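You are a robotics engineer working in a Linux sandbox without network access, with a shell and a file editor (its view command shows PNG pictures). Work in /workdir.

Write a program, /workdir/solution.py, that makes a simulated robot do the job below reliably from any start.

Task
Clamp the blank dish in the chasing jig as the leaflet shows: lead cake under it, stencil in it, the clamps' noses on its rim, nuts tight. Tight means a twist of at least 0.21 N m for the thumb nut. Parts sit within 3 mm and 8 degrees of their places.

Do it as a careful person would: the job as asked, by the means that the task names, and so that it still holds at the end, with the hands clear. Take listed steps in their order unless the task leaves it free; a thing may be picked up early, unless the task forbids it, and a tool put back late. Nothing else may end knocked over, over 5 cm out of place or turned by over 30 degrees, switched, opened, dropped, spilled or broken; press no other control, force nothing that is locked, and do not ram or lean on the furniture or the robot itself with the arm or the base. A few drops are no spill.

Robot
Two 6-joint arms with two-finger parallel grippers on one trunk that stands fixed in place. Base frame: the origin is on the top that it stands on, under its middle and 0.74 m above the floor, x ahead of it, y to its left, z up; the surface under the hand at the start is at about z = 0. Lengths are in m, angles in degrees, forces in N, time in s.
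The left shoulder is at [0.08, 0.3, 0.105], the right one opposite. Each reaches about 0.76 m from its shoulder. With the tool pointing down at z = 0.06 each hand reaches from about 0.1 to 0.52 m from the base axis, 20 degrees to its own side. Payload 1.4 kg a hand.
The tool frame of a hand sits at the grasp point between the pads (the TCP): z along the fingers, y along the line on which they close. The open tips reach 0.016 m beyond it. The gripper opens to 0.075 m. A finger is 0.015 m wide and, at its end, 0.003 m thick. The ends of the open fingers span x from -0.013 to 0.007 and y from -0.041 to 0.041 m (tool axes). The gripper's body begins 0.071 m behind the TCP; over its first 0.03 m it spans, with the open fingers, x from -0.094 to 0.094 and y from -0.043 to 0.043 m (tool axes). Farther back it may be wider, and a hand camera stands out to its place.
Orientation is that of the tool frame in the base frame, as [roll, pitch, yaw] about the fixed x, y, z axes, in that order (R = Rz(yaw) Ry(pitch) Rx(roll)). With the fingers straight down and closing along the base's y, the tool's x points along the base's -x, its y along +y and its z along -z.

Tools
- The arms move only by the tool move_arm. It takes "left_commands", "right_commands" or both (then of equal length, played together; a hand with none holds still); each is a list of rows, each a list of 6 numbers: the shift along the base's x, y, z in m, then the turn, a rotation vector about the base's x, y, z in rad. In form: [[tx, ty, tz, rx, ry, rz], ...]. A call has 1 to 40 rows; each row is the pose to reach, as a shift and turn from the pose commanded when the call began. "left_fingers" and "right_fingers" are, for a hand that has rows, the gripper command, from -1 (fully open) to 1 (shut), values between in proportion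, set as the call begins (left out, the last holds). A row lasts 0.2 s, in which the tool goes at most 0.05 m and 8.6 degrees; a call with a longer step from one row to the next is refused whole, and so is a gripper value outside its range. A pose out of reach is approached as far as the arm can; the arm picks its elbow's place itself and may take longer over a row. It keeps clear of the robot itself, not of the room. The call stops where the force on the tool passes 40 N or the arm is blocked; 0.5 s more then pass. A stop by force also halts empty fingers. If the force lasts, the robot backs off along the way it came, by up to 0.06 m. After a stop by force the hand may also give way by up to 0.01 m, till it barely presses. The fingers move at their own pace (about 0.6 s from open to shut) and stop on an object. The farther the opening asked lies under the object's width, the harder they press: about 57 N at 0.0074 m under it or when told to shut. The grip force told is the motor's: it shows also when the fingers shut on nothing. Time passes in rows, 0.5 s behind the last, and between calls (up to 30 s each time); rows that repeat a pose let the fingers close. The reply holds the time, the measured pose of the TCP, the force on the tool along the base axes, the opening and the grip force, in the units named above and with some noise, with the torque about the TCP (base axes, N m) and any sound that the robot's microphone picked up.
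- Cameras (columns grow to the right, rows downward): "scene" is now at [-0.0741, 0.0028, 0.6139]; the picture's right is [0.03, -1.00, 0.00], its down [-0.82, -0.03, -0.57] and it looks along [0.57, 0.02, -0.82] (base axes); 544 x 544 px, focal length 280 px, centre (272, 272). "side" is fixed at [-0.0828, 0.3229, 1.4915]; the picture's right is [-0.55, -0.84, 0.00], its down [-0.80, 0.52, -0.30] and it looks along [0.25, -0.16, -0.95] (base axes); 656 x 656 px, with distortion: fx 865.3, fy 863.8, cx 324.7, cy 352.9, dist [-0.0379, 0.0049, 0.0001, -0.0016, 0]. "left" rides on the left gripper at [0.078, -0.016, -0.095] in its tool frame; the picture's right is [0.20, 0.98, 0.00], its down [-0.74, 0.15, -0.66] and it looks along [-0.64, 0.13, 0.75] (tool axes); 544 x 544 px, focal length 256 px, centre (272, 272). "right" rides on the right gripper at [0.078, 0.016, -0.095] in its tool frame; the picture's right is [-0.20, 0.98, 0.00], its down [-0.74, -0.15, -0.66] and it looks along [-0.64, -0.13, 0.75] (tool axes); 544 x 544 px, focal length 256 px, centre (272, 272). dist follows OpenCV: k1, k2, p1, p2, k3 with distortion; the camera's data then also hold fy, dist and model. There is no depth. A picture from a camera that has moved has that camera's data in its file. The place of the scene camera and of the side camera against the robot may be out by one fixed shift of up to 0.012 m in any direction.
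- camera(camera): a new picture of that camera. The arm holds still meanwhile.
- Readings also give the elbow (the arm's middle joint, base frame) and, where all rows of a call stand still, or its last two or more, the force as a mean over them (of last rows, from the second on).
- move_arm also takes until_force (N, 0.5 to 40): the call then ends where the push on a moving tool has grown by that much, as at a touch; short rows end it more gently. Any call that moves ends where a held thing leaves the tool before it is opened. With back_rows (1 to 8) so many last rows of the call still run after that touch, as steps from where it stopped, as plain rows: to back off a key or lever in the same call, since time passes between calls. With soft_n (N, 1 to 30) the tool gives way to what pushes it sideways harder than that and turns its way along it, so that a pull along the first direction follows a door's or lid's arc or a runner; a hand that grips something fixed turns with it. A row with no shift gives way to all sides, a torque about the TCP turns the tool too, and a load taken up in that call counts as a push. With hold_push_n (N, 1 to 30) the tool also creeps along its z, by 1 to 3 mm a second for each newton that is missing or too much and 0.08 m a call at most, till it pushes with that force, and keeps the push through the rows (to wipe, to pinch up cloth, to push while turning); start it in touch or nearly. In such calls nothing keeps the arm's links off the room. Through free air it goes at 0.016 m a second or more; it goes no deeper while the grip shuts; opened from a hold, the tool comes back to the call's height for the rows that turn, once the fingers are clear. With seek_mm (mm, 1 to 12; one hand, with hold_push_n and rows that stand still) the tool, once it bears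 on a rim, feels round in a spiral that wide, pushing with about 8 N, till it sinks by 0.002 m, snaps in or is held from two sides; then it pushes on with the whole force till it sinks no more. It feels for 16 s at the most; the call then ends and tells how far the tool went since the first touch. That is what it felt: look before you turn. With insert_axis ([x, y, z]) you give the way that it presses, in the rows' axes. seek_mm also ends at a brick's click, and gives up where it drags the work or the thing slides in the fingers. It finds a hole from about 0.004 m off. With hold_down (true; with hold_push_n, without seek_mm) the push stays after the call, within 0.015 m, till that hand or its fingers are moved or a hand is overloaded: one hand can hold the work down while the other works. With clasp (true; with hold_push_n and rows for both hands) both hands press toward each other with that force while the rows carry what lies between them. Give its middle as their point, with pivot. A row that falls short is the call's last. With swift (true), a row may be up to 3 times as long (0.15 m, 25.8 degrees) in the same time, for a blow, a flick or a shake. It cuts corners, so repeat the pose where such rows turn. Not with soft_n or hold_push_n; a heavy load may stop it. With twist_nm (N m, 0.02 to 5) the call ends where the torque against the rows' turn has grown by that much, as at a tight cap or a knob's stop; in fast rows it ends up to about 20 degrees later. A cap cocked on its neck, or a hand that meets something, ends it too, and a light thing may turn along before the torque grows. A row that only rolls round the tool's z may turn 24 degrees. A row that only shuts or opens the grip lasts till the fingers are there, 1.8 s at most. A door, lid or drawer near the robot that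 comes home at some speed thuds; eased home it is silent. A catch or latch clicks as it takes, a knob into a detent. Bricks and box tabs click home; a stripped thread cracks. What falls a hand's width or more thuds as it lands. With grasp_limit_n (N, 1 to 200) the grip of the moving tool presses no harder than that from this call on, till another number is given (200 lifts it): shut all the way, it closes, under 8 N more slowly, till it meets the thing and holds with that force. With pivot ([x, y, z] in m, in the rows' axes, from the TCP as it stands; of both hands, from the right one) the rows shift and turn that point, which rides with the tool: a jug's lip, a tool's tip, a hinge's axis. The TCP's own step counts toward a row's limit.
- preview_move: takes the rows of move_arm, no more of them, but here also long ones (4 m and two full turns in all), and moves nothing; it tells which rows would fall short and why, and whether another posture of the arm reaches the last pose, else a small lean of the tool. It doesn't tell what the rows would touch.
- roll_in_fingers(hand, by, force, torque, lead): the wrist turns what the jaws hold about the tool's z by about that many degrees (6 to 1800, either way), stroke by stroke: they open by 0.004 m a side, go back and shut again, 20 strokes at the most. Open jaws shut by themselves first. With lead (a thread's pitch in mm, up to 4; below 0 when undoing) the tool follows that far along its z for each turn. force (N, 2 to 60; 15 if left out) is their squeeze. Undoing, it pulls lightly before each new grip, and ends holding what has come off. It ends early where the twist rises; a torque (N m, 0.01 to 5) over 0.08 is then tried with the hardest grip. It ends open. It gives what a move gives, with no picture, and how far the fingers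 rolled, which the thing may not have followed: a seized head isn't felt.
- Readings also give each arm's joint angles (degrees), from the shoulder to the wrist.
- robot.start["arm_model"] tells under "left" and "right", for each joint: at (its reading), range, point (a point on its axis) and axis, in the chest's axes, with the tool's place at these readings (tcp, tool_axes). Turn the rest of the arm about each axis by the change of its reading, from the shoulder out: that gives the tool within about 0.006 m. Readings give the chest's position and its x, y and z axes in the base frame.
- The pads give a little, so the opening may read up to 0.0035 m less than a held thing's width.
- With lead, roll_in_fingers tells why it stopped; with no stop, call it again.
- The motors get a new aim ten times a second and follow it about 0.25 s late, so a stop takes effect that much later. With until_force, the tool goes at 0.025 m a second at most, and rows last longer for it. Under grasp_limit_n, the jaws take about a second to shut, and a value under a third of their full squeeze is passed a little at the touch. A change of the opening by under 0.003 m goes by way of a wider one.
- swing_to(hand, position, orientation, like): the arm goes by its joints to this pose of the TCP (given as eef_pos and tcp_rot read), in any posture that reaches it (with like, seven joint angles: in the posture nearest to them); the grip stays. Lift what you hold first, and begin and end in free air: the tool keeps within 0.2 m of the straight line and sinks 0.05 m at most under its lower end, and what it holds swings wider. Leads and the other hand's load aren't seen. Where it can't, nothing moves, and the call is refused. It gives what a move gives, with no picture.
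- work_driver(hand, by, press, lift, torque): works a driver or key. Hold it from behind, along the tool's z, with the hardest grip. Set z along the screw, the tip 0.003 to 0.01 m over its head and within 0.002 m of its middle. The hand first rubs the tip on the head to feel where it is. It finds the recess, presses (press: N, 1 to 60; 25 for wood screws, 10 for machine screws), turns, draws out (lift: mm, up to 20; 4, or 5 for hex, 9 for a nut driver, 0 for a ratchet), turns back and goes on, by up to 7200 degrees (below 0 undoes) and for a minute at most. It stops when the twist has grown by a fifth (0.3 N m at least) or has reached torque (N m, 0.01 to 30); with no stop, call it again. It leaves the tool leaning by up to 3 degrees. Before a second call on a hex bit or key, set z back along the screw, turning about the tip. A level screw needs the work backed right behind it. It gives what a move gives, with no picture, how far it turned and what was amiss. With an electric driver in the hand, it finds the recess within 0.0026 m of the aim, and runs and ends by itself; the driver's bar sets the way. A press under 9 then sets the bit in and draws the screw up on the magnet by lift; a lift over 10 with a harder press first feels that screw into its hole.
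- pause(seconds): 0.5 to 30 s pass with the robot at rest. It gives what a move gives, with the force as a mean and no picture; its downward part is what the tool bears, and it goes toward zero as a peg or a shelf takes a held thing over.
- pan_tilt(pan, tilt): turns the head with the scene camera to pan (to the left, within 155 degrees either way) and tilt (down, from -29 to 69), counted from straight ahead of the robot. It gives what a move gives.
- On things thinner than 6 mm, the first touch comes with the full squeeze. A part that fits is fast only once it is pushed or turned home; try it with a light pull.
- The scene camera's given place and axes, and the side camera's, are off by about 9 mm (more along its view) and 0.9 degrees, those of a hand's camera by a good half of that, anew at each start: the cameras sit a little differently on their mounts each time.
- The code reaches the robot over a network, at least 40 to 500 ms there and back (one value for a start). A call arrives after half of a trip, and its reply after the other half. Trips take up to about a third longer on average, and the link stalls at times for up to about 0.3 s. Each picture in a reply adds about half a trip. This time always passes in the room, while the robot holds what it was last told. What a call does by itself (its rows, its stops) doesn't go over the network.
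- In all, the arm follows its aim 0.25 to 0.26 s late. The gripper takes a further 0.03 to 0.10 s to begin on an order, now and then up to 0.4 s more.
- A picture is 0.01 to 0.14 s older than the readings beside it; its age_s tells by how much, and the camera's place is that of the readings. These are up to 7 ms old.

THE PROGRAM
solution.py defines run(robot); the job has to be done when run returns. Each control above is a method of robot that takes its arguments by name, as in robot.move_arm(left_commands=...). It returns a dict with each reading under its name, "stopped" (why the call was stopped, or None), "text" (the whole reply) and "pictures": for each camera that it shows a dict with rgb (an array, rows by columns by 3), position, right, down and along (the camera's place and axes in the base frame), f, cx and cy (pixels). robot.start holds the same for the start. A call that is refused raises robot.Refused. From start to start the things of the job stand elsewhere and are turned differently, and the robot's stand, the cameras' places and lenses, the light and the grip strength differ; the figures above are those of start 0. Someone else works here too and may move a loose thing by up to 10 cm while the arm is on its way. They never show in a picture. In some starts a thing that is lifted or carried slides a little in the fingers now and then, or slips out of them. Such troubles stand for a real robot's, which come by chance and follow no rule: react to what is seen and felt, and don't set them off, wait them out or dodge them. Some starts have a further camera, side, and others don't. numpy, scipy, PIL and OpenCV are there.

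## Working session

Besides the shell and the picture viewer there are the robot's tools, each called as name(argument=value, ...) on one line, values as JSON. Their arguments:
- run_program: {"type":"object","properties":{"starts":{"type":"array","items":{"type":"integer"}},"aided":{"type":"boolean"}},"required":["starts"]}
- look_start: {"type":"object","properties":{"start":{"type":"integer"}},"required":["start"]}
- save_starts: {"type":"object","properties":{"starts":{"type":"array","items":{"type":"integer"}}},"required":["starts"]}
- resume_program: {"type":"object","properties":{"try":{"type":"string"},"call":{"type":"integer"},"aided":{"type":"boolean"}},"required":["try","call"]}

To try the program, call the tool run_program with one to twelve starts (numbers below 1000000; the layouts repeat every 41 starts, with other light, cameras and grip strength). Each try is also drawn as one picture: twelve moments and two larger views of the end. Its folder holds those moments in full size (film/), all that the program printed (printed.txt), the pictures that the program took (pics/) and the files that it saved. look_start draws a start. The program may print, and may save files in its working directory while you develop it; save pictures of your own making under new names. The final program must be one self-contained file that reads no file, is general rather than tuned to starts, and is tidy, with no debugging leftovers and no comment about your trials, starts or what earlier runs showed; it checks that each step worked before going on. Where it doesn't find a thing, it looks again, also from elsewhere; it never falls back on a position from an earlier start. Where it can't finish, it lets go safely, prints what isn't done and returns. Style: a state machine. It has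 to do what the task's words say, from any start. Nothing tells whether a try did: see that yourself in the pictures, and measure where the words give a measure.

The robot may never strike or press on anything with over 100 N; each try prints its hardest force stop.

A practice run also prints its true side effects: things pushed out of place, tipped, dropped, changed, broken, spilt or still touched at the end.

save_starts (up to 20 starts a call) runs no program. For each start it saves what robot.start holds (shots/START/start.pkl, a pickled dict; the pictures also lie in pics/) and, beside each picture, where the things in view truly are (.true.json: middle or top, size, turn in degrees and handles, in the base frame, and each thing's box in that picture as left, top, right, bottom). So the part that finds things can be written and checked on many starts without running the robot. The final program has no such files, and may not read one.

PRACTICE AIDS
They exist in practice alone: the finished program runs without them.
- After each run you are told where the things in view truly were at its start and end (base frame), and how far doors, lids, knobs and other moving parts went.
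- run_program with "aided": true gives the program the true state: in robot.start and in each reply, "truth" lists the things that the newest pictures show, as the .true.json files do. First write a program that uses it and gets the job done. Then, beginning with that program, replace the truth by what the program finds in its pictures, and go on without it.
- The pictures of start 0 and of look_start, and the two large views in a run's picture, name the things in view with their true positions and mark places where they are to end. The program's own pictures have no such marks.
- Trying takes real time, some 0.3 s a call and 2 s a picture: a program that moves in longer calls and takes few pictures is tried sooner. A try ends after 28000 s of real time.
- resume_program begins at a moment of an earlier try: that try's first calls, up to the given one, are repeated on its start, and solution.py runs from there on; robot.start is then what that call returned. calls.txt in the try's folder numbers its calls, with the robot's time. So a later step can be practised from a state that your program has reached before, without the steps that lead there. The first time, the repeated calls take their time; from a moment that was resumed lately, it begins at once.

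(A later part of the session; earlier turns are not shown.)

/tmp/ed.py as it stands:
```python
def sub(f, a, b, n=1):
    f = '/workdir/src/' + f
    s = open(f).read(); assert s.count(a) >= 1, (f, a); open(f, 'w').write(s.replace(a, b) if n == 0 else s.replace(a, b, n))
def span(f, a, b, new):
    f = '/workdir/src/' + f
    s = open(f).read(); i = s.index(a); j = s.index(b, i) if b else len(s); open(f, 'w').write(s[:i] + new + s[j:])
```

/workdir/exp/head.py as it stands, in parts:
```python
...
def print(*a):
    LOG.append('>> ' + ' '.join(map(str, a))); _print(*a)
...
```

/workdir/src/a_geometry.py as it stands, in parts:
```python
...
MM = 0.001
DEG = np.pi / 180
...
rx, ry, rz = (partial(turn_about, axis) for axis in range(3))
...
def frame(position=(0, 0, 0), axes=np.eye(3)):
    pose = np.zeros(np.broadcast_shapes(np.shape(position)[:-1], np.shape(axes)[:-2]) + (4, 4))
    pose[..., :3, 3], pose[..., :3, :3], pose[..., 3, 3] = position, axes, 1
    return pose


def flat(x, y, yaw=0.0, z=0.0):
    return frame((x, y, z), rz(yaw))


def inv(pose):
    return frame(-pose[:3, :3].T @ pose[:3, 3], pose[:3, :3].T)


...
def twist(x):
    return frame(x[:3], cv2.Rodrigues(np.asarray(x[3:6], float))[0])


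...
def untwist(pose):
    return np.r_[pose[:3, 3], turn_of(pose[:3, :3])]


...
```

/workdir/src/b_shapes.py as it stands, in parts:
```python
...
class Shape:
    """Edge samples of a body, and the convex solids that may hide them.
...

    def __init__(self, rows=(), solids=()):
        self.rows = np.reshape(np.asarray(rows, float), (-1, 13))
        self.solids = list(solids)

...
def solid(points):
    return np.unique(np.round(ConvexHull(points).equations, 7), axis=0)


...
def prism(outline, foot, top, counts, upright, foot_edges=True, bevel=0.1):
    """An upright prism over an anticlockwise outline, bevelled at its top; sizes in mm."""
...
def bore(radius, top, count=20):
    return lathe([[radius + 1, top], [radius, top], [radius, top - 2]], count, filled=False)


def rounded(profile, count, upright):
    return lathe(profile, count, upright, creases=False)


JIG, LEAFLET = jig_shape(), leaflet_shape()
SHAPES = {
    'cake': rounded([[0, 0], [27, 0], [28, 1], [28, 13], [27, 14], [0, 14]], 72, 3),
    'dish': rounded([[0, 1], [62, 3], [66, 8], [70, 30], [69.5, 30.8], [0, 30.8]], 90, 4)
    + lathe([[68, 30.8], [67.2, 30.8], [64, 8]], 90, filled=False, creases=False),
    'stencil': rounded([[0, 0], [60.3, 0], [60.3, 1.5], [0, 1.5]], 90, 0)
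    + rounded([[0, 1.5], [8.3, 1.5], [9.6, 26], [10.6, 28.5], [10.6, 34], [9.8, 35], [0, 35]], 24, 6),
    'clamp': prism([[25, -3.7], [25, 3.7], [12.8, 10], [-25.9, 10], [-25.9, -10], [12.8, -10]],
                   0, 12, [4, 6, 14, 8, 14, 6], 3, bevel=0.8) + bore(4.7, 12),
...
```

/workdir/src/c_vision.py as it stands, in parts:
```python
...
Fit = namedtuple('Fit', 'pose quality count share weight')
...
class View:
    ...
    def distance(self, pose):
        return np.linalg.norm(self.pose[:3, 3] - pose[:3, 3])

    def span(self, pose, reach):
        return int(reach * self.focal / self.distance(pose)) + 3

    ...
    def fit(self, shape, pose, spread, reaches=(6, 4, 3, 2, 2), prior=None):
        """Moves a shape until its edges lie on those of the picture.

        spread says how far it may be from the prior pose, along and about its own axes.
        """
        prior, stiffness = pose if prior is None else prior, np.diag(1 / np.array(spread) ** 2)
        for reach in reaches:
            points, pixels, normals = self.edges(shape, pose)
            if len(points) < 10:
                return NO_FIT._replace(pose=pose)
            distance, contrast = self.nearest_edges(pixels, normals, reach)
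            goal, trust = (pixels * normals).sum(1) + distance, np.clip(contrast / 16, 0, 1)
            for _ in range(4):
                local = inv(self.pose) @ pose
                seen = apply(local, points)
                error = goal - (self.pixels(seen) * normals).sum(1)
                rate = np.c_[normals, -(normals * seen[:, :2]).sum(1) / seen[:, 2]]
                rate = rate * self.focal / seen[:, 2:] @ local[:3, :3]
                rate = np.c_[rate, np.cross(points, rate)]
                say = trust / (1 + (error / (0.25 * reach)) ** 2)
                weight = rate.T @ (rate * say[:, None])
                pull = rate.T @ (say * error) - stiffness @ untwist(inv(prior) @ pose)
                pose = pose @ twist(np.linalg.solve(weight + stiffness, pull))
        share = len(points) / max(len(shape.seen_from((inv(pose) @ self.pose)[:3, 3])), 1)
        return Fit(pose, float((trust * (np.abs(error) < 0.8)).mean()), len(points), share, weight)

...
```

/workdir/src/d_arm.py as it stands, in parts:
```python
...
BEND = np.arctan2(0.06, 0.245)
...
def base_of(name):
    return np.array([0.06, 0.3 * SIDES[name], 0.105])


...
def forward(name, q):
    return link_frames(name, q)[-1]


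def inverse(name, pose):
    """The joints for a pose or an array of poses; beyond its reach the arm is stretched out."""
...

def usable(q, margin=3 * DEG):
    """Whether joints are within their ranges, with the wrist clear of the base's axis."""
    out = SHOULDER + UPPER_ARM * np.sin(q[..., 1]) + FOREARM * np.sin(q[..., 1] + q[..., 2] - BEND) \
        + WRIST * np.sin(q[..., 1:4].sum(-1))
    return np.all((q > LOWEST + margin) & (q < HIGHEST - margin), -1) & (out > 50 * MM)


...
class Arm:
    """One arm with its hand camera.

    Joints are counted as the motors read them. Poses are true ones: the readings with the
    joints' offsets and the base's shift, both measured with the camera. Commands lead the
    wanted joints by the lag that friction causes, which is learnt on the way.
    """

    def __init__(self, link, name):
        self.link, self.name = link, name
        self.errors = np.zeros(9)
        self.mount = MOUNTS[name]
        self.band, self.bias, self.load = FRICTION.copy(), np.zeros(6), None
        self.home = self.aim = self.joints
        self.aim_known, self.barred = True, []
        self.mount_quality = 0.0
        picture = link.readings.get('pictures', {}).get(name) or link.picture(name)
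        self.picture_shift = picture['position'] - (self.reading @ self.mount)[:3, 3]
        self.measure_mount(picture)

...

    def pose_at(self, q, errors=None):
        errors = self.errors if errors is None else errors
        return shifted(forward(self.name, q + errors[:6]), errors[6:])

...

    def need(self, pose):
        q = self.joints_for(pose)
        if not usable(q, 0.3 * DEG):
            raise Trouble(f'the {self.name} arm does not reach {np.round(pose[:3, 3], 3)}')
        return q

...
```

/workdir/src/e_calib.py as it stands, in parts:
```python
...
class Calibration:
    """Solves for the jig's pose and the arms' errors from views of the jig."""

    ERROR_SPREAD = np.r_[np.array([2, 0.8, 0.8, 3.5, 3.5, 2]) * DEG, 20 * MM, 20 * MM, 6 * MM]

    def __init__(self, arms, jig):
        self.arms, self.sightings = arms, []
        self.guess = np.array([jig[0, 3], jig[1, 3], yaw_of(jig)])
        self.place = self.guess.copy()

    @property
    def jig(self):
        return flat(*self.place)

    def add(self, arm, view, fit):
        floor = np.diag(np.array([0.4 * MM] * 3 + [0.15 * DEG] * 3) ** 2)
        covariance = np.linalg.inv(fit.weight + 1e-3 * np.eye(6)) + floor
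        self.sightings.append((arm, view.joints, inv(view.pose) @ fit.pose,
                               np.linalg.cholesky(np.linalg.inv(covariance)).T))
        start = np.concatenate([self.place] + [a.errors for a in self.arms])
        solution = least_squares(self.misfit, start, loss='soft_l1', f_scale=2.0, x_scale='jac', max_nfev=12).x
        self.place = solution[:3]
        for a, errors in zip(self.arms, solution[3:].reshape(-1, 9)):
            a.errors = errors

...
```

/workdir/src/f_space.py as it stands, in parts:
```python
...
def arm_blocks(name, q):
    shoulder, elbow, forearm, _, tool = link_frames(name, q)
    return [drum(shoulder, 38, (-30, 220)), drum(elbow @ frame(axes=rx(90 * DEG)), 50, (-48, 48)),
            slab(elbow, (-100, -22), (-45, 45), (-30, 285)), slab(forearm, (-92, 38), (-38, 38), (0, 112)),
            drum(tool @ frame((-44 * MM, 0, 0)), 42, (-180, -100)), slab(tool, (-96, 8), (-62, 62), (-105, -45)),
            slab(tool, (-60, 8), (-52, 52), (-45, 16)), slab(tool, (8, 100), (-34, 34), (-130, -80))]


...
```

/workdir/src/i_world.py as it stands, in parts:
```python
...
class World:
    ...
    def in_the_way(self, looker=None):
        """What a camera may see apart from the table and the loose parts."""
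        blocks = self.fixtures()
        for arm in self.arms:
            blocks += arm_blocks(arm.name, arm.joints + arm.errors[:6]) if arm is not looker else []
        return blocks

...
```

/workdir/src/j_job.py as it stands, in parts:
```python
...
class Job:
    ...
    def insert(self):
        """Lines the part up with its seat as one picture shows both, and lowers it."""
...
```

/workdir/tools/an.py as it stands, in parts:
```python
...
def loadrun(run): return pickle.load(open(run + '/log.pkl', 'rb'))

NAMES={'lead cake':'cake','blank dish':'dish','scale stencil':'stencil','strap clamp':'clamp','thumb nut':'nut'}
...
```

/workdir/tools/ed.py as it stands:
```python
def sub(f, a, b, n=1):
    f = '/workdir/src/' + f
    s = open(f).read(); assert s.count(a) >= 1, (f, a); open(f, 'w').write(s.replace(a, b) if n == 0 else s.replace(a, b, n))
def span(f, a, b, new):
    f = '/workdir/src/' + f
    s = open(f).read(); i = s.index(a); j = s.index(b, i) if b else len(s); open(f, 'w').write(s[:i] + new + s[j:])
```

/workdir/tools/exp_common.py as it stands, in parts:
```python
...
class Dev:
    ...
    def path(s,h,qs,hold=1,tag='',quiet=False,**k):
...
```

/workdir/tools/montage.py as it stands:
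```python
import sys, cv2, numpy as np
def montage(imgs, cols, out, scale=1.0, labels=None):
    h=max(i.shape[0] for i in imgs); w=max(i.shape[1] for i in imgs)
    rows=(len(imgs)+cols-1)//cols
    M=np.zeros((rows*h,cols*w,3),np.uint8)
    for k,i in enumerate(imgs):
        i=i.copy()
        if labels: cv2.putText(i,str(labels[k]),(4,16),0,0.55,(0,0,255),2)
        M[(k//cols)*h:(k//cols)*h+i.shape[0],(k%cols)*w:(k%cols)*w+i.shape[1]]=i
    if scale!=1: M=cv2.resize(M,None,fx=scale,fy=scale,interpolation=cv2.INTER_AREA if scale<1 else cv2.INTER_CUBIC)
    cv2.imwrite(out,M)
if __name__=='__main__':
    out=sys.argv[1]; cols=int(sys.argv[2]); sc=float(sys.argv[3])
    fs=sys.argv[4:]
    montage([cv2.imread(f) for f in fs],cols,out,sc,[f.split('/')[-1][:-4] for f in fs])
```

```bash
cd /workdir && cp -r src old/src_ctx5 && grep -h "seated" runs/019_start*/notes.txt runs/018_start0/notes.txt | awk '{ $1="";$2=""; print }' | sed 's/  */ /g' | head -120 | cut -c1-130
```

```text
 seated [ 0. -0.3 -1.3] [ 0.3 -1.9 15. ] 0.92 78 true [-4. -2.8 23. ] tilt 0
 seated [-1.6 -0. -0.1] [-0.1 0.3 15. ] 0.79 118 true [-4. -1.4 41. ] tilt 0
 seated [-0.5 -0. -1.2] [ 0.4 -2. 15. ] 0.93 78 true [-0.6 -0.5 23. ] tilt 0
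 seated [-2. 0.7 -0.1] [-0.1 0.1 15. ] 0.81 116 true [-1.6 1.5 41. ] tilt 0
 seated [-1.1 -0.7 2.8] [ 0.2 -0.4 30. ] 0.71 33 true [ 0.4 -0.5 52. ] tilt 0
 seated [-0.2 -0.1 1.6] [-0.9 -0.1 1. ] 0.73 117 true [90.4 -1.1 62. ] tilt 0
 seated [-1.3 -2.1 -4.9] [-3. -0.2 -0.2] 0.72 99 true [-43.1 75.8 62. ] tilt 0
 seated [0.5 0.6 0.3] [2.7 0.5 0.3] 0.79 103 true [-43.1 75.8 62. ] tilt 0
 seated [-1.8 -1.6 -3.3] [-2.6 0.7 0.6] 0.68 105 true [-43.2 -77.2 62. ] tilt 0
 seated [-1. -0.3 -1.4] [ -0.2 -0.1 -180. ] 0.93 76 true [88.4 -1.1 83. ] tilt 0
 seated [ 0. 0.5 -1.2] [ -0.4 -0.6 105. ] 0.88 76 true [-43.1 75.8 83. ] tilt 0
 seated [ 0.4 -0.7 -1.4] [ -0.2 -0.9 -75. ] 0.87 76 true [-44.2 -76.2 83. ] tilt 0
 seated [-0.3 0.9 -1.9] [-1.7 -1. 0. ] 0.86 72 true [88.4 -1.1 76. ] tilt 0
 seated [ 0.2 0.4 -0.9] [-1.3 1.2 -0. ] 0.85 73 true [-43.1 75.8 76. ] tilt 0
 seated [ 0.3 0.1 -0.9] [ 1.8 -1.1 -0. ] 0.95 67 true [-44.2 -76.2 76. ] tilt 0
 seated [ 0. -1. -1.8] [ 0.4 -0.1 -0. ] 0.86 63 true [88.4 -1.1 76. ] tilt 0
 seated [ 0.1 -0.1 -0.9] [ 1. -0.7 -0. ] 0.96 63 true [-43.1 75.8 76. ] tilt 0
 seated [ 0.1 0.2 -1.2] [-0.8 1. -0. ] 0.81 64 true [-44.2 -76.2 76. ] tilt 0
 seated [-0.6 -0. -1.5] [ 1.1 -1.8 -0. ] 0.82 78 true [-3.3 -0.2 23. ] tilt 0
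 seated [-1.6 -0.4 -0.5] [-0.1 -0.2 0. ] 0.86 107 true [-3.3 -1.2 41. ] tilt 0
 seated [ 0.2 0.3 -0.7] [ 0.6 -1.7 -30. ] 0.87 78 true [-3.8 -0.7 23. ] tilt 0
 seated [ 0.3 0.6 -0.1] [ -0. 0.1 -75. ] 0.83 111 true [-2.8 -0.7 41. ] tilt 0
 seated [2.7 0.3 1.1] [-0.4 0.3 30. ] 0.61 32 true [-3.8 -0.7 52. ] tilt 0
 seated [-0.3 0.5 -1.1] [ 0.6 -1.8 -30. ] 0.96 78 true [-4. 0.2 23. ] tilt 0
 seated [-1.4 -0.2 -0.4] [ -0.3 -0.6 -15. ] 0.76 110 true [-4. -0.8 41. ] tilt 0
 seated [-0.2 0.5 1.9] [ -0.1 -0.4 -30. ] 0.9 28 true [-2. -0.8 52. ] tilt 0
 seated [ 0.2 -0.3 1.8] [-1.2 -0.1 -0.1] 0.79 117 true [86. -1. 62.] tilt 0
 seated [-0.9 0.2 1.5] [1.6 1. 0.9] 0.9 103 true [-46.8 75.2 62. ] tilt 0
 seated [-0.9 0.7 0.9] [1.1 1.5 0.2] 0.81 103 true [-48.1 -77.8 62. ] tilt 0
 seated [-0.5 -0. -1.2] [ 0.4 0.7 165. ] 0.94 76 true [85. -1. 83.] tilt 0
 seated [ 0. 0.1 -1.1] [-0.3 -0.3 15. ] 0.96 76 true [-46.8 75.2 83. ] tilt 0
 seated [-0.4 0.1 -0.4] [-0.4 0.6 -0. ] 0.88 76 true [-47.1 -76.8 83. ] tilt 0
 seated [-0.2 1. -1.8] [-1.2 -1. 0. ] 0.87 69 true [85. -1. 76.] tilt 0
 seated [ 0.4 -0.2 -1.5] [0.4 0.1 0. ] 0.92 65 true [-46.8 75.2 76. ] tilt 0
 seated [-0.2 -0.3 -1.4] [ 1.1 -0.2 -0. ] 0.9 74 true [-47.1 -76.8 76. ] tilt 0
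 seated [-0.3 -1.3 -2. ] [ 1. -1.1 -0. ] 0.96 54 true [85. -1. 76.] tilt 0
 seated [-0. 0.3 -1.2] [-1.7 -0.2 0. ] 0.93 63 true [-46.8 75.2 76. ] tilt 0
 seated [ 0.1 0. -0.6] [0.8 1.4 0. ] 0.9 76 true [-47.1 -76.8 76. ] tilt 0
 seated [-0.4 -0.3 -0.8] [ 0. 0. 30.] 0.86 78 true [-7.8 -4. 23. ] tilt 0
 seated [-0.3 -1.9 -0.5] [-0.1 -0.2 75. ] 0.89 107 true [-7.8 -5.4 41. ] tilt 0
 seated [-0.3 0.8 0.9] [ 1.5 0.4 30. ] 0.92 25 true [-5. -1.1 52. ] tilt 0
 seated [ 0.5 -0.5 1.3] [-0.7 -0.4 0.3] 0.83 117 true [81.3 -1.2 62. ] tilt 0
 seated [-1.2 -0.9 -1.3] [-0.7 0.2 0.6] 0.69 109 true [-54.3 73.1 62. ] tilt 0
 seated [-1.9 0.1 1.2] [1.2 1.8 0.6] 0.89 86 true [-51.1 -81.7 62. ] tilt 0
 seated [-0.7 -0.6 -1.2] [ -0.7 0.1 -165. ] 0.92 76 true [80.6 -1.9 83. ] tilt 0
 seated [-0.1 0.6 -1.3] [ 0.1 -0.9 105. ] 0.91 76 true [-53.5 72.4 83. ] tilt 0
 seated [ 0.3 0. -1.4] [ -0.4 -0.4 -15. ] 0.95 76 true [-50.5 -79.6 83. ] tilt 0
 seated [-0.2 -0.1 -0.8] [0.9 0.2 0. ] 0.91 76 true [80.6 -1.9 76. ] tilt 0
 seated [-0.4 -0.1 -0.6] [-0.6 1.6 -0. ] 0.91 76 true [-53.5 72.4 76. ] tilt 0
 seated [-0.2 -0.6 -1.6] [ 2. -0.1 -0. ] 0.93 69 true [-50.5 -79.6 76. ] tilt 0
 seated [-0.2 -1.7 -1.6] [-0.2 0.3 -0. ] 0.94 76 true [80.6 -1.9 76. ] tilt 0
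 seated [-0.2 -0.3 -0.9] [0.3 0. 0. ] 0.97 63 true [-53.5 72.4 76. ] tilt 0
 seated [ 0.4 0.4 -1.8] [-0.7 0.3 -0. ] 0.8 66 true [-50.5 -79.6 76. ] tilt 0
 seated [-0.4 0.4 -0.8] [ 0.2 -0.1 -0. ] 0.97 78 true [-0.8 0.4 23. ] tilt 0
 seated [-0.2 0.4 -0.5] [ 0.1 -0. 15. ] 0.82 114 true [-0.8 1.4 41. ] tilt 0
 seated [ 0.5 0.2 -1.3] [ 0.2 -1.7 -45. ] 0.94 78 true [-0.6 -0.2 23. ] tilt 0
 seated [ 1.3 1. -0.4] [ 0.1 0.1 -105. ] 0.87 115 true [ 1.4 0.8 41. ] tilt 0
 seated [-1.2 0.2 2.5] [ -0.1 -0.4 -45. ] 0.85 28 true [-0.6 -1.2 52. ] tilt 0
 seated [-0.1 -0. 1.7] [ 0.3 -0.5 -0.1] 0.76 100 true [89.4 0.1 62. ] tilt 0
 seated [-4.4 0.7 -5.2] [ 0.7 1.2 -1.4] 0.7 105 true [-44.9 76.6 62. ] tilt 0
 seated [-0.8 0.4 -0.5] [2.9 0.2 0.4] 0.79 103 true [-45.9 76.6 62. ] tilt 0
 seated [-0.1 -0.5 -0.9] [ -0. -1.7 -60. ] 0.85 78 true [-2.4 -0.2 23. ] tilt 0
 seated [ 0.2 -0.3 0. ] [ -0.2 0.1 -105. ] 0.82 114 true [-1.4 -1.2 41. ] tilt 0
 seated [0.3 0.6 3.5] [ 0.6 -0.5 -60. ] 0.72 28 true [-1.4 -0.2 52. ] tilt 0
 seated [ 0.9 -0.3 3.2] [ 0.6 -0.6 1. ] 0.71 117 true [87.6 0.4 62. ] tilt 0
 seated [-0.6 0.2 2.2] [-0.6 1.4 0.3] 0.84 103 true [-46.9 75.5 62. ] tilt 0
 seated [-0.6 -0.5 1.4] [-0.7 0.1 -0.2] 0.85 103 true [-45.9 -77.5 62. ] tilt 0
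 seated [-1.4 0.2 -2.2] [ -0.2 1.2 -165. ] 0.94 76 true [85.6 0.4 83. ] tilt 0
 seated [-0.1 0.1 -1.3] [ 1.1 0.5 150. ] 0.85 76 true [-46.9 75.5 83. ] tilt 0
 seated [ 0.1 -0.7 -1.3] [-0.1 0.7 -0. ] 0.78 76 true [-45.9 -76.5 83. ] tilt 0
 seated [-0.7 0.9 -2.3] [-2. -0.7 0. ] 0.77 62 true [85.6 0.4 76. ] tilt 0
 seated [-0.2 0.1 -0.9] [0.6 1. 0. ] 0.84 64 true [-46.9 75.5 76. ] tilt 0
 seated [-0.5 -0.7 -2.1] [ 2.2 -0.6 -0. ] 0.74 66 true [-45.9 -76.5 76. ] tilt 0
 seated [ 0. -1.5 -2. ] [-0.2 0. -0. ] 0.84 64 true [85.6 0.4 76. ] tilt 0
 seated [ 0.1 -0.2 -0.5] [-2.5 -0.3 0. ] 0.87 63 true [-46.9 75.5 76. ] tilt 0
 seated [ 0.4 0.5 -1.9] [-0.3 0.3 -0. ] 0.85 76 true [-45.9 -76.5 76. ] tilt 0
 seated [-0.2 0.3 -0.3] [ 1.2 -3. -45. ] 0.75 78 true [-5.1 -0.1 23. ] tilt 0
 seated [-1.5 0. 0.4] [ 0. -0. -15.] 0.82 107 true [-6.1 -1.1 41. ] tilt 0
 seated [-0.6 -0.7 3.2] [ 0.1 -0.6 -15. ] 0.83 33 true [-4.1 -1.1 52. ] tilt 0
 seated [ 1.8 -0.8 2.4] [ 1.4 -0.8 -0.7] 0.85 117 true [83.9 1. 62. ] tilt 0
 seated [-2.1 -0.5 2.7] [-3.2 0.8 -0.3] 0.77 103 true [-49.2 76.9 62. ] tilt 0
 seated [-1.5 -0.4 1.6] [-2. 0.8 0. ] 0.85 103 true [-49.1 -76.1 62. ] tilt 0
 seated [-1.1 -0.1 -1.9] [ -0.3 1.5 165. ] 0.93 76 true [82.9 -0. 83. ] tilt 0
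 seated [-0. 0.8 -1.5] [ -0.4 0.3 120. ] 0.88 76 true [-49.2 75.9 83. ] tilt 0
 seated [ 0.2 -0.1 -1.1] [-0.3 -0.4 0. ] 0.92 76 true [-49.1 -76.1 83. ] tilt 0
 seated [-0.8 -0.3 -1.3] [ 2.2 -0.4 -0. ] 0.85 58 true [82.9 -0. 76. ] tilt 0
 seated [-0.6 0.4 -0.3] [0.6 0.7 0. ] 0.86 64 true [-49.2 75.9 76. ] tilt 0
 seated [ 0. -0.8 -1.5] [ 1.3 -0. -0. ] 0.89 63 true [-49.1 -76.1 76. ] tilt 0
 seated [-1.9 -1.4 -3.1] [ 2. -0.9 -0. ] 0.9 55 true [82.9 -0. 76. ] tilt 0
 seated [ 0.3 0.2 -0.6] [-1.2 -0.9 0. ] 0.89 67 true [-49.2 75.9 76. ] tilt 0
 seated [ 0.1 0.2 -1.2] [-0.3 0.7 -0. ] 0.84 68 true [-49.1 -76.1 76. ] tilt 0
```

```bash
cd /workdir && grep -n "stroke\|tighten" runs/018_start0/notes.txt | head -24 | cut -c1-260; grep -c "" runs/019_start*/notes.txt; ls runs/019_start6 runs/019_start2; tail -5 runs/019_start2/printed.txt; tail -5 runs/019_start3/printed.txt
```

```text
296:400 t878 tighten
299:417 t935 stroke (175, 0.06, 25.5)
300:425 t974 stroke (350, 0.1, 25.4)
301:433 t1014 stroke (525, 0.1, 25.5)
302:442 t1055 stroke (700, 0.09, 25.2)
303:450 t1094 stroke (875, 0.1, 25.3)
304:458 t1134 stroke (1050, 0.05, 25.3)
305:466 t1173 stroke (1225, 0.06, 25.2)
306:474 t1212 stroke (1400, 0.1, 25.2)
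307:483 t1254 stroke (1575, 0.05, 25.2)
308:497 t1302 stroke (1600, 0.1, 26.1) (1625, 0.1, 26.1) (1650, 0.09, 25.9) (1675, 0.09, 25.9) (1700, 0.09, 25.8) (1725, 0.13, 25.2) (1750, 0.04, 25.2)
309:510 t1349 stroke (1775, 0.12, 25.8) (1800, 0.14, 25.8) (1825, 0.1, 25.6) (1850, 0.1, 25.6) (1875, 0.11, 25.2) (1900, 0.09, 25.2) (1925, 0.13, 25.2)
310:524 t1397 stroke (1950, 0.13, 25.6) (1975, 0.15, 25.6) (2000, 0.08, 25.6) (2025, 0.09, 25.6) (2050, 0.09, 25.1) (2075, 0.08, 25.1) (2100, 0.17, 25.1)
311:532 t1425 stroke (2125, 0.47, 25.9) (2130, 0.55, 25.9)
315:537 t1432 tighten
318:548 t1469 stroke (205, 0.09, 27.2)
319:557 t1511 stroke (410, 0.06, 25.0)
320:566 t1553 stroke (615, 0.06, 26.8)
321:575 t1595 stroke (820, 0.06, 25.1)
322:583 t1636 stroke (1025, 0.06, 26.9)
323:591 t1677 stroke (1230, 0.07, 24.9)
324:599 t1718 stroke (1435, 0.09, 26.9)
325:607 t1758 stroke (1640, 0.06, 25.1)
326:622 t1809 stroke (1665, 0.06, 27.0) (1690, 0.1, 27.0) (1715, 0.06, 27.0) (1740, 0.09, 27.0) (1765, 0.1, 27.0) (1790, 0.09, 27.0) (1815, 0.1, 27.0) (1840, 0.1, 27.0) (1845, 0.1, 27.0)
runs/019_start1/notes.txt:256
runs/019_start10/notes.txt:404
runs/019_start11/notes.txt:78
runs/019_start12/notes.txt:148
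runs/019_start2/notes.txt:90
runs/019_start3/notes.txt:171
runs/019_start4/notes.txt:395
runs/019_start5/notes.txt:525
runs/019_start7/notes.txt:145
runs/019_start8/notes.txt:320
runs/019_start9/notes.txt:364
runs/019_start2:
calls.txt
film
film.png
log.pkl
notes.txt
pics
printed.txt
solution.py

runs/019_start6:
calls.txt
film
film.png
pics
printed.txt
solution.py
No cake was found that can be picked up.
Not done: a cake is not in its place; a dish is not in its place; a stencil is not in its place; a clamp is not in its place; a clamp is not in its place; a clamp is not in its place; a nut is not in its place; a nut is not in its place; a nut is not in its place.
inspect: the stencil does not sit in its place
No stencil was found that can be picked up.
Not done: a stencil is not in its place; a clamp is not in its place; a clamp is not in its place; a clamp is not in its place; a nut is not in its place; a nut is not in its place; a nut is not in its place.
```

```bash
cd /workdir && for r in runs/018_start0 runs/019_start{1,10,3,4,5,8,9}; do echo == $r; awk '/ plan /{k=$4; a=$5; pl=$0} /hold /{h=$0} /miss/{m=$0} /dipped/{d=$0} /seated/{ if(k=="dish"||k=="stencil"){print k,a; print "   " h; print "   " m; print "   " d; print "   " $0}; k="" }' $r/notes.txt | sed 's/  */ /g' | cut -c1-140; done
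```

```text
== runs/018_start0
dish left
 102 t254 hold 102 [-0.3 0. -0.2] [-0.1 -0. 0.3] 0.8 96 off [ 4.2 4. -0.2] yaw 0 tilt 1
 102 t254 miss [0.5 0.5 0.8]
 103 t258 dipped [-1.1 -1.1 -1.8] [ 0.3 0.7 -0.3]
 108 t266 seated [-1.5 0. 0.4] [ 0. -0. -15.] 0.82 107 true [-6.1 -1.1 41. ] tilt 0
stencil left
 145 t337 hold 145 [ 0. -0. 0.] [-0. 0. -0.] 0.83 98 off [3.7 2. 2.5] yaw 0 tilt 2
 145 t337 miss [-0.6 0.5 -1.9]
 146 t341 dipped [ 1. -0.8 2.1] [ 0. -0.2 -0.2]
 151 t348 seated [-0.6 -0.7 3.2] [ 0.1 -0.6 -15. ] 0.83 33 true [-4.1 -1.1 52. ] tilt 0
== runs/019_start1
dish left
 97 t269 hold 97 [ 0. -0.1 -0.1] [ 0. 0. -0.] 0.82 91 off [ 2.8 -1.5 1.9] yaw 0 tilt 2
 97 t269 miss [ 0.4 0.3 -2.3]
 98 t272 dipped [-1.5 -0.1 -0.1] [-0.1 1.1 0.3]
 103 t280 seated [-1.6 -0. -0.1] [-0.1 0.3 15. ] 0.79 118 true [-4. -1.4 41. ] tilt 0
== runs/019_start10
dish left
 97 t246 hold 97 [-0.1 0. -0. ] [ 0. 0. -0.1] 0.74 90 off [-0.5 -0.3 -0.2] yaw 0 tilt 2
 97 t246 miss [ 0.9 -0. 0.2]
 98 t249 dipped [-2.5 1. 0.2] [0.7 1.8 0.2]
 103 t256 seated [-2. 0.7 -0.1] [-0.1 0.1 15. ] 0.81 116 true [-1.6 1.5 41. ] tilt 0
stencil left
 127 t298 hold 127 [-0. -0.1 -0. ] [-0.1 0. -0. ] 0.86 98 off [-1.1 0.5 1. ] yaw 0 tilt 1
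 127 t298 miss [ 0.2 0.3 -0.3]
 128 t300 dipped [-1.9 0.2 1.4] [ 0.9 1.6 -0.2]
 133 t307 seated [-1.1 -0.7 2.8] [ 0.2 -0.4 30. ] 0.71 33 true [ 0.4 -0.5 52. ] tilt 0
== runs/019_start3
dish left
 109 t324 hold 109 [ 0.1 -0.2 -0.5] [0.3 0. 0.1] 0.7 90 off [5.6 0.7 1.1] yaw -0 tilt 1
 109 t324 miss [ 0.6 0.6 -0. ]
 110 t328 dipped [-0.8 -1.5 -0.5] [-1.2 0.4 0. ]
 115 t336 seated [ 0.3 0.6 -0.1] [ -0. 0.1 -75. ] 0.83 111 true [-2.8 -0.7 41. ] tilt 0
stencil left
 133 t377 hold 133 [ 0. -0.4 -0.1] [-0.3 0.2 -0. ] 0.77 107 off [5. 2.1 2. ] yaw -0 tilt 1
 133 t377 miss [0.1 0.6 0.9]
 134 t381 dipped [-0.9 -0.9 1.7] [ 0.5 0.3 -0.1]
 139 t388 seated [2.7 0.3 1.1] [-0.4 0.3 30. ] 0.61 32 true [-3.8 -0.7 52. ] tilt 0
== runs/019_start4
dish left
 97 t240 hold 97 [ 0. -0. -0.] [-0. -0. -0.] 0.73 89 off [2.4 1.9 0.7] yaw -0 tilt 1
 97 t240 miss [ 0. -0. -0.7]
 98 t244 dipped [-1. -0. -0.2] [-0.1 1.2 -0. ]
 103 t251 seated [-1.4 -0.2 -0.4] [ -0.3 -0.6 -15. ] 0.76 110 true [-4. -0.8 41. ] tilt 0
stencil left
 133 t306 hold 133 [-1.5 0.2 0.1] [ 0.2 1.4 -0.1] 0.81 100 off [5.8 2.6 1.4] yaw -0 tilt 1
 133 t306 miss [-1.1 0.7 -1. ]
 134 t309 dipped [ 1.1 -0.5 0.7] [-0.1 1.7 -0.1]
 139 t316 seated [-0.2 0.5 1.9] [ -0.1 -0.4 -30. ] 0.9 28 true [-2. -0.8 52. ] tilt 0
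== runs/019_start5
dish left
 92 t270 hold 92 [0. 0. 0.] [-0. -0. -0.] 0.73 83 off [ 7.1 -3.2 0.9] yaw -0 tilt 1
 92 t270 miss [0.4 0.7 1.5]
 93 t273 dipped [-1.8 -0.5 -0.4] [ 0.7 0.7 -0.3]
 98 t280 seated [-0.3 -1.9 -0.5] [-0.1 -0.2 75. ] 0.89 107 true [-7.8 -5.4 41. ] tilt 0
stencil left
 149 t415 hold 149 [-4.2 -1. -9. ] [-0. -1.6 0.1] 0.56 78 off [ 7.1 -2.5 25.9] yaw 0 tilt 0
 149 t415 miss [ -1.9 1. -18.9]
 150 t421 dipped [13.6 0.7 26.1] [ 0.8 -6.8 0.4]
 155 t428 seated [-0.3 0.8 0.9] [ 1.5 0.4 30. ] 0.92 25 true [-5. -1.1 52. ] tilt 0
== runs/019_start8
dish left
 76 t238 hold 76 [ 0.1 -0.1 -0.2] [0.1 0.1 0. ] 0.79 90 off [0.7 1.4 1.5] yaw 0 tilt 1
 76 t238 miss [ 0. 0.5 -1.2]
 77 t243 dipped [ 0.4 -0.5 2.1] [-0.3 0.5 -0. ]
 82 t251 seated [ 1.3 1. -0.4] [ 0.1 0.1 -105. ] 0.87 115 true [ 1.4 0.8 41. ] tilt 0
stencil left
 98 t287 hold 98 [-0.5 -0.1 -0. ] [-0.1 0.3 0. ] 0.71 98 off [-0.3 0.8 1.7] yaw -0 tilt 0
 98 t287 miss [0.7 0. 3.1]
 99 t291 dipped [-0.4 -0.3 0.9] [0.1 0.8 0.1]
 104 t299 seated [-1.2 0.2 2.5] [ -0.1 -0.4 -45. ] 0.85 28 true [-0.6 -1.2 52. ] tilt 0
== runs/019_start9
dish left
 97 t263 hold 97 [-0.1 -0. -0. ] [ 0. 0. -0.1] 0.74 93 off [3.9 2.4 0.5] yaw 0 tilt 1
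 97 t263 miss [0.1 0.5 0.2]
 98 t266 dipped [ 0.5 -0.6 -0.1] [0.1 0.7 0.1]
 103 t274 seated [ 0.2 -0.3 0. ] [ -0.2 0.1 -105. ] 0.82 114 true [-1.4 -1.2 41. ] tilt 0
stencil left
 127 t325 hold 127 [-0.9 0.1 -0.1] [ 0.1 0.9 -0. ] 0.82 98 off [5.3 3. 2.1] yaw 0 tilt 1
 127 t325 miss [-0.6 0.4 -4.3]
 128 t329 dipped [ 0. -0.2 1.8] [ 0.3 1.3 -0. ]
 133 t337 seated [0.3 0.6 3.5] [ 0.6 -0.5 -60. ] 0.72 28 true [-1.4 -0.2 52. ] tilt 0
```

```bash
cd /workdir && awk '$1>=120 && $1<=156' runs/019_start5/notes.txt | sed 's/  */ /g' | cut -c1-150; python3 - <<'E'
import sys; sys.path.insert(0,'tools')
from an import *
D=loadrun('runs/019_start5')
for i in range(128,156):
    c,a,r,p=D['log'][i]
    t=[t for t in r.get('truth',[]) if NAMES.get(t['name'])=='stencil']
    print(i,c,r.get('left_eef_pos'),r.get('left_gripper_width'),r.get('left_contact_force'),r.get('stopped'),t and (t[0]['centre'],t[0]['tilt']))
E
```

```text
122 t360 shut [-0.9 0.2 0.5 0.1 -0.1 0.1] 0.0205
124 t364 hold 124 [-0.3 0.4 1.1] [-0.3 0.5 0.4] 0.69 110 off [9.5 1.1 3.1] yaw 0 tilt 1
124 t364 carry
125 t369 insert
126 t369 hold 126 [ 0.1 -0. -0.2] [-0. 0. 0.] 0.73 110 off [10. -3.5 2. ] yaw 0 tilt 0
126 t369 jig 126 [0.3 0.7 0.6] [ 0.4 -0.2 -0.5] 0.66 126
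126 t369 miss [ 0.7 -1.3 -47.1]
129 t374 hold 129 [-4.5 0. 0.8] [0.8 7.1 0.1] 0.62 110 off [12.6 -4. 4.5] yaw 0 tilt 2
129 t374 jig 129 [ 1.4 1.6 -0.5] [0.4 0. 0.2] 0.6 214
129 t374 miss [ 2.4 -0.6 -3.8]
133 t384 hold 133 [-11.4 0.6 -7.7] [-0.4 -2.9 0.4] 0.78 104 off [12.6 -3. 19.1] yaw 0 tilt 5
133 t384 jig 133 [ 1.9 2.1 -0.4] [0.3 0.2 0.1] 0.57 175
133 t384 miss [ 1.1 -1. -13.2]
149 t415 hold 149 [-4.2 -1. -9. ] [-0. -1.6 0.1] 0.56 78 off [ 7.1 -2.5 25.9] yaw 0 tilt 0
149 t415 jig 149 [ 1.2 2.3 -1.2] [0.2 0.4 0. ] 0.63 157
149 t415 miss [ -1.9 1. -18.9]
150 t421 dipped [13.6 0.7 26.1] [ 0.8 -6.8 0.4]
150 t421 home [13.6 0.7 26.1] [ 0.8 -6.8 0.4]
154 t428 inspect
155 t428 jig 155 [-0.8 2.9 0.1] [0.1 0.5 0.3] 0.62 281
155 t428 seated [-0.3 0.8 0.9] [ 1.5 0.4 30. ] 0.92 25 true [-5. -1.1 52. ] tilt 0
155 t428 choose
155 t428 approach
155 t428 plan clamp right [272.9 95.1 18.2] [-180. 10. -180.] 12.3 0.0195 [295.2 47.8 0. ] [ 0. 0. 105.]
128 move_arm [0.394, 0.2137, 0.0612] 0.0205 [5.9, -0.8, 0.3] None ([0.397, 0.209, 0.059], 2)
129 camera None None None None ([0.397, 0.209, 0.059], 2)
130 move_arm [0.387, 0.2168, 0.055] 0.0205 [12.3, -1.1, 2.1] None ([0.391, 0.21, 0.056], 6)
131 move_arm [0.3931, 0.2146, 0.0537] 0.0205 [-2.2, -0.1, 6.7] None ([0.396, 0.209, 0.054], 5)
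132 move_arm [0.3934, 0.2141, 0.054] 0.0205 [-0.1, -0.4, 1.6] None ([0.396, 0.209, 0.054], 5)
133 camera None None None None ([0.396, 0.209, 0.054], 5)
134 move_arm [0.3999, 0.2125, 0.0521] 0.0205 [-6.7, 0.9, 1.7] None ([0.402, 0.207, 0.052], 0)
135 move_arm [0.4, 0.2118, 0.0514] 0.0205 [-2.4, 1.2, 8.0] None ([0.403, 0.207, 0.052], 0)
136 move_arm [0.4005, 0.2121, 0.051] 0.0205 [-2.3, 1.3, 9.3] None ([0.403, 0.207, 0.052], 0)
137 move_arm [0.4014, 0.2113, 0.0509] 0.0205 [-3.9, 2.1, 9.7] None ([0.404, 0.207, 0.052], 0)
138 move_arm [0.4016, 0.2116, 0.0509] 0.0205 [-3.6, 1.0, 8.9] None ([0.404, 0.207, 0.052], 0)
139 move_arm [0.4015, 0.2114, 0.0509] 0.0205 [-5.6, 2.3, 8.5] None ([0.404, 0.207, 0.052], 0)
140 move_arm [0.4016, 0.2118, 0.0508] 0.0205 [-4.8, 2.9, 9.5] None ([0.404, 0.207, 0.052], 0)
141 move_arm [0.4019, 0.2121, 0.0511] 0.0205 [-8.7, 2.7, 6.5] None ([0.404, 0.207, 0.052], 0)
142 move_arm [0.402, 0.2122, 0.0508] 0.0205 [-6.5, 0.6, 11.4] None ([0.405, 0.207, 0.052], 0)
143 move_arm [0.402, 0.2121, 0.0512] 0.0205 [-2.7, 0.1, 2.9] None ([0.405, 0.207, 0.052], 0)
144 move_arm [0.4018, 0.2118, 0.0512] 0.0205 [-1.4, 0.4, -0.3] None ([0.405, 0.207, 0.052], 0)
145 move_arm [0.4018, 0.212, 0.0512] 0.0205 [-2.5, -0.2, -0.3] None ([0.404, 0.207, 0.052], 0)
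146 move_arm [0.4017, 0.2117, 0.0512] 0.0205 [-1.5, 1.0, 1.1] None ([0.404, 0.207, 0.052], 0)
147 move_arm [0.4018, 0.2122, 0.0511] 0.0205 [0.2, -1.3, 1.2] None ([0.404, 0.207, 0.052], 0)
148 move_arm [0.4017, 0.2121, 0.0512] 0.0205 [-1.2, 0.9, 0.8] None ([0.404, 0.207, 0.052], 0)
149 camera None None None None ([0.404, 0.207, 0.052], 0)
150 move_arm [0.4123, 0.2099, 0.0501] 0.0205 [-17.0, 4.7, 15.8] None ([0.412, 0.205, 0.056], 13)
151 move_arm [0.413, 0.2093, 0.0541] 0.0205 [-6.9, 3.4, 5.1] None ([0.412, 0.205, 0.056], 14)
152 move_arm [0.4124, 0.2094, 0.0508] 0.0426 [-0.9, 0.0, 2.3] None ([0.403, 0.208, 0.052], 0)
153 move_arm [0.3816, 0.2165, 0.0449] 0.0426 [0.2, -2.1, -4.8] None ([0.403, 0.208, 0.052], 0)
154 move_arm [0.3697, 0.2211, 0.0756] 0.0747 [-0.7, -0.7, -4.9] None ([0.403, 0.208, 0.052], 0)
155 camera None None None None ([0.403, 0.208, 0.052], 0)
```

```bash
cd /workdir && python3 - <<'E'
import sys; sys.path.insert(0,'tools')
from ed import *
# shapes
span('b_shapes.py',"    'clamp': prism(","}\n",'''    'clamp': prism([[24.5, -4.1], [24.5, 4.1], [12.3, 10], [-26.15, 10], [-26.15, -10], [12.3, -10]],
                   -0.25, 12.5, [4, 6, 14, 8, 14, 6], 3, bevel=0.8) + bore(4.7, 12),
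    'nut': rounded([[0, 0], [12.4, 0], [13.9, 1.5], [13.9, 14], [12.65, 15.25], [0, 15.25]], 48, 4) + bore(4.1, 15.25),
''')
sub('b_shapes.py',"JIG, LEAFLET = ",'''def wall(section, pieces=18):
    """The convex pieces of a ring with the given cross-section in mm."""
    step = 2 * np.pi / pieces
    points = np.array([(radius, 0, height) for radius, height in section]) * MM
    return [solid(np.vstack([points @ rz(k * step), points @ rz((k + 1) * step)])) for k in range(pieces)]


JIG, LEAFLET = ''')
open('src/b_shapes.py','r+').read()
s=open('src/b_shapes.py').read().rstrip('\n')
s+='''
# What of each part hides other things: the dish is hollow.
SCREENS = {**SHAPES, 'dish': Shape(solids=rounded([[0, 1], [62, 3], [64, 6.5], [0, 6.5]], 0, 0).solids
                                   + wall([(63, 3), (66.5, 8), (70.5, 30.8), (67.7, 30.8), (64.5, 8)]))}


'''
open('src/b_shapes.py','w').write(s)
# vision
sub('c_vision.py',"        return Fit(pose, float((trust * (np.abs(error) < 0.8)).mean()), len(points), share, weight)",
"""        close = np.abs(error) < max(0.8, 0.45 * MM * self.focal / self.distance(pose))
        return Fit(pose, float((trust * close).mean()), len(points), share, weight)""")
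# arm error model
sub('d_arm.py',"def usable(q,",'''def droop(q):
    """How far the links' weight bends the joints beyond what their motors read."""
    pitch = q[..., 1:4].sum(-1)
    upper, fore, hand = np.sin([q[..., 1], q[..., 1] + q[..., 2] - BEND, pitch])
    return np.stack([0 * hand, 0.4 * upper + 0.23 * fore, 0.39 * fore + 0.1 * hand, 0.72 * hand,
                     0.54 * np.sin(q[..., 4]) * np.cos(pitch), 0 * hand], -1) * DEG


def usable(q,''')
sub('d_arm.py',"""the readings with the
    joints' offsets and the base's shift, both measured with the camera. Commands lead the
    wanted joints""","""the readings with the
    joints' offsets and the base's shift and tilt, all measured with the camera. Commands lead
    the wanted joints""")
sub('d_arm.py',"self.errors = np.zeros(9)","self.errors = np.zeros(11)")
span('d_arm.py',"    def pose_at(self, q","    def need(",'''    def stand(self, errors):
        base = frame(base_of(self.name))
        return base @ twist(np.r_[errors[6:], 0]) @ inv(base)

    def offsets(self, q, errors):
        return errors[:6] + droop(q) - droop(self.home)

    def pose_at(self, q, errors=None):
        errors = self.errors if errors is None else errors
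        return self.stand(errors) @ forward(self.name, q + self.offsets(q, errors))

    def joints_for(self, pose):
        q = inverse(self.name, inv(self.stand(self.errors)) @ pose)
        return q - self.offsets(q - self.offsets(q, self.errors), self.errors)

''')
span('e_calib.py',"    ERROR_SPREAD","    def __init__",'''    # Per arm: the joints' offsets and the base's shift. For both: the tilt of the bases, which give to the arms' weight.
    ERROR_SPREAD = np.r_[np.repeat((0.2, 3.5), 3) * DEG, 20 * MM, 20 * MM, 6 * MM]
    TILT, TILT_SPREAD = np.array([[0, -0.75], [0.25, 0.4]]) * DEG

''')
span('e_calib.py',"        start = np.concatenate",None,'''        self.state = least_squares(self.misfit, self.state, loss='soft_l1', f_scale=2.0, x_scale='jac', max_nfev=15).x
        for each, errors in self.errors(self.state).items():
            each.errors = errors

    def errors(self, x):
        return {arm: np.r_[own, x[3:5]] for arm, own in zip(self.arms, x[5:].reshape(-1, 9))}

    def misfit(self, x):
        jig, errors = flat(*x[:3]), self.errors(x)
        terms = [(x[:3] - self.guess) / [15 * MM, 15 * MM, 3 * DEG], (x[3:5] - self.TILT) / self.TILT_SPREAD]
        for arm in self.arms:
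            slip = (arm.pose_at(arm.home, errors[arm]) - forward(arm.name, arm.home))[:3, 3]
            terms += [errors[arm][:9] / self.ERROR_SPREAD, slip / (3 * MM)]
        for arm, q, seen, weight in self.sightings:
            terms.append(weight @ untwist(inv(arm.pose_at(q, errors[arm]) @ arm.mount @ seen) @ jig))
        return np.concatenate(terms)


''')
sub('e_calib.py',"        self.place = self.guess.copy()\n","        self.state = np.r_[self.guess, self.TILT, np.zeros(18)]\n")
sub('e_calib.py',"flat(*self.place)","flat(*self.state[:3])")
sub('i_world.py',"arm_blocks(arm.name, arm.joints + arm.errors[:6])","arm_blocks(arm.name, inverse(arm.name, arm.pose))")
E
grep -n "errors" src/*.py | grep -v "^src/e_calib"; cd tools; OMP_NUM_THREADS=1 python3 -c "print(1)"
```

```text
src/d_arm.py:139:        self.errors = np.zeros(11)
src/d_arm.py:167:    def stand(self, errors):
src/d_arm.py:169:        return base @ twist(np.r_[errors[6:], 0]) @ inv(base)
src/d_arm.py:171:    def offsets(self, q, errors):
src/d_arm.py:172:        return errors[:6] + droop(q) - droop(self.home)
src/d_arm.py:174:    def pose_at(self, q, errors=None):
src/d_arm.py:175:        errors = self.errors if errors is None else errors
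src/d_arm.py:176:        return self.stand(errors) @ forward(self.name, q + self.offsets(q, errors))
src/d_arm.py:179:        q = inverse(self.name, inv(self.stand(self.errors)) @ pose)
src/d_arm.py:180:        return q - self.offsets(q - self.offsets(q, self.errors), self.errors)
src/d_arm.py:317:        VIEWS.append(dict(index=view.index, name=self.name, joints=q, pose=view.pose, mount=self.mount, width=self.width, errors=self.errors.copy(), t=self.link.readings['t']))  #DEV
src/f_space.py:85:        The robot guards itself by its readings, so that gap is reckoned without the errors.
src/f_space.py:97:        centres = arm_balls(arm.name, joints + arm.errors[:6], self.hand)[0] + arm.errors[6:]
src/j_job.py:84:            note(self, arm.name, arm.errors[:6] / DEG, arm.errors[6:] / MM, show(inv(MOUNTS[arm.name]) @ arm.mount), arm.mount_quality)  #DEV
1
```

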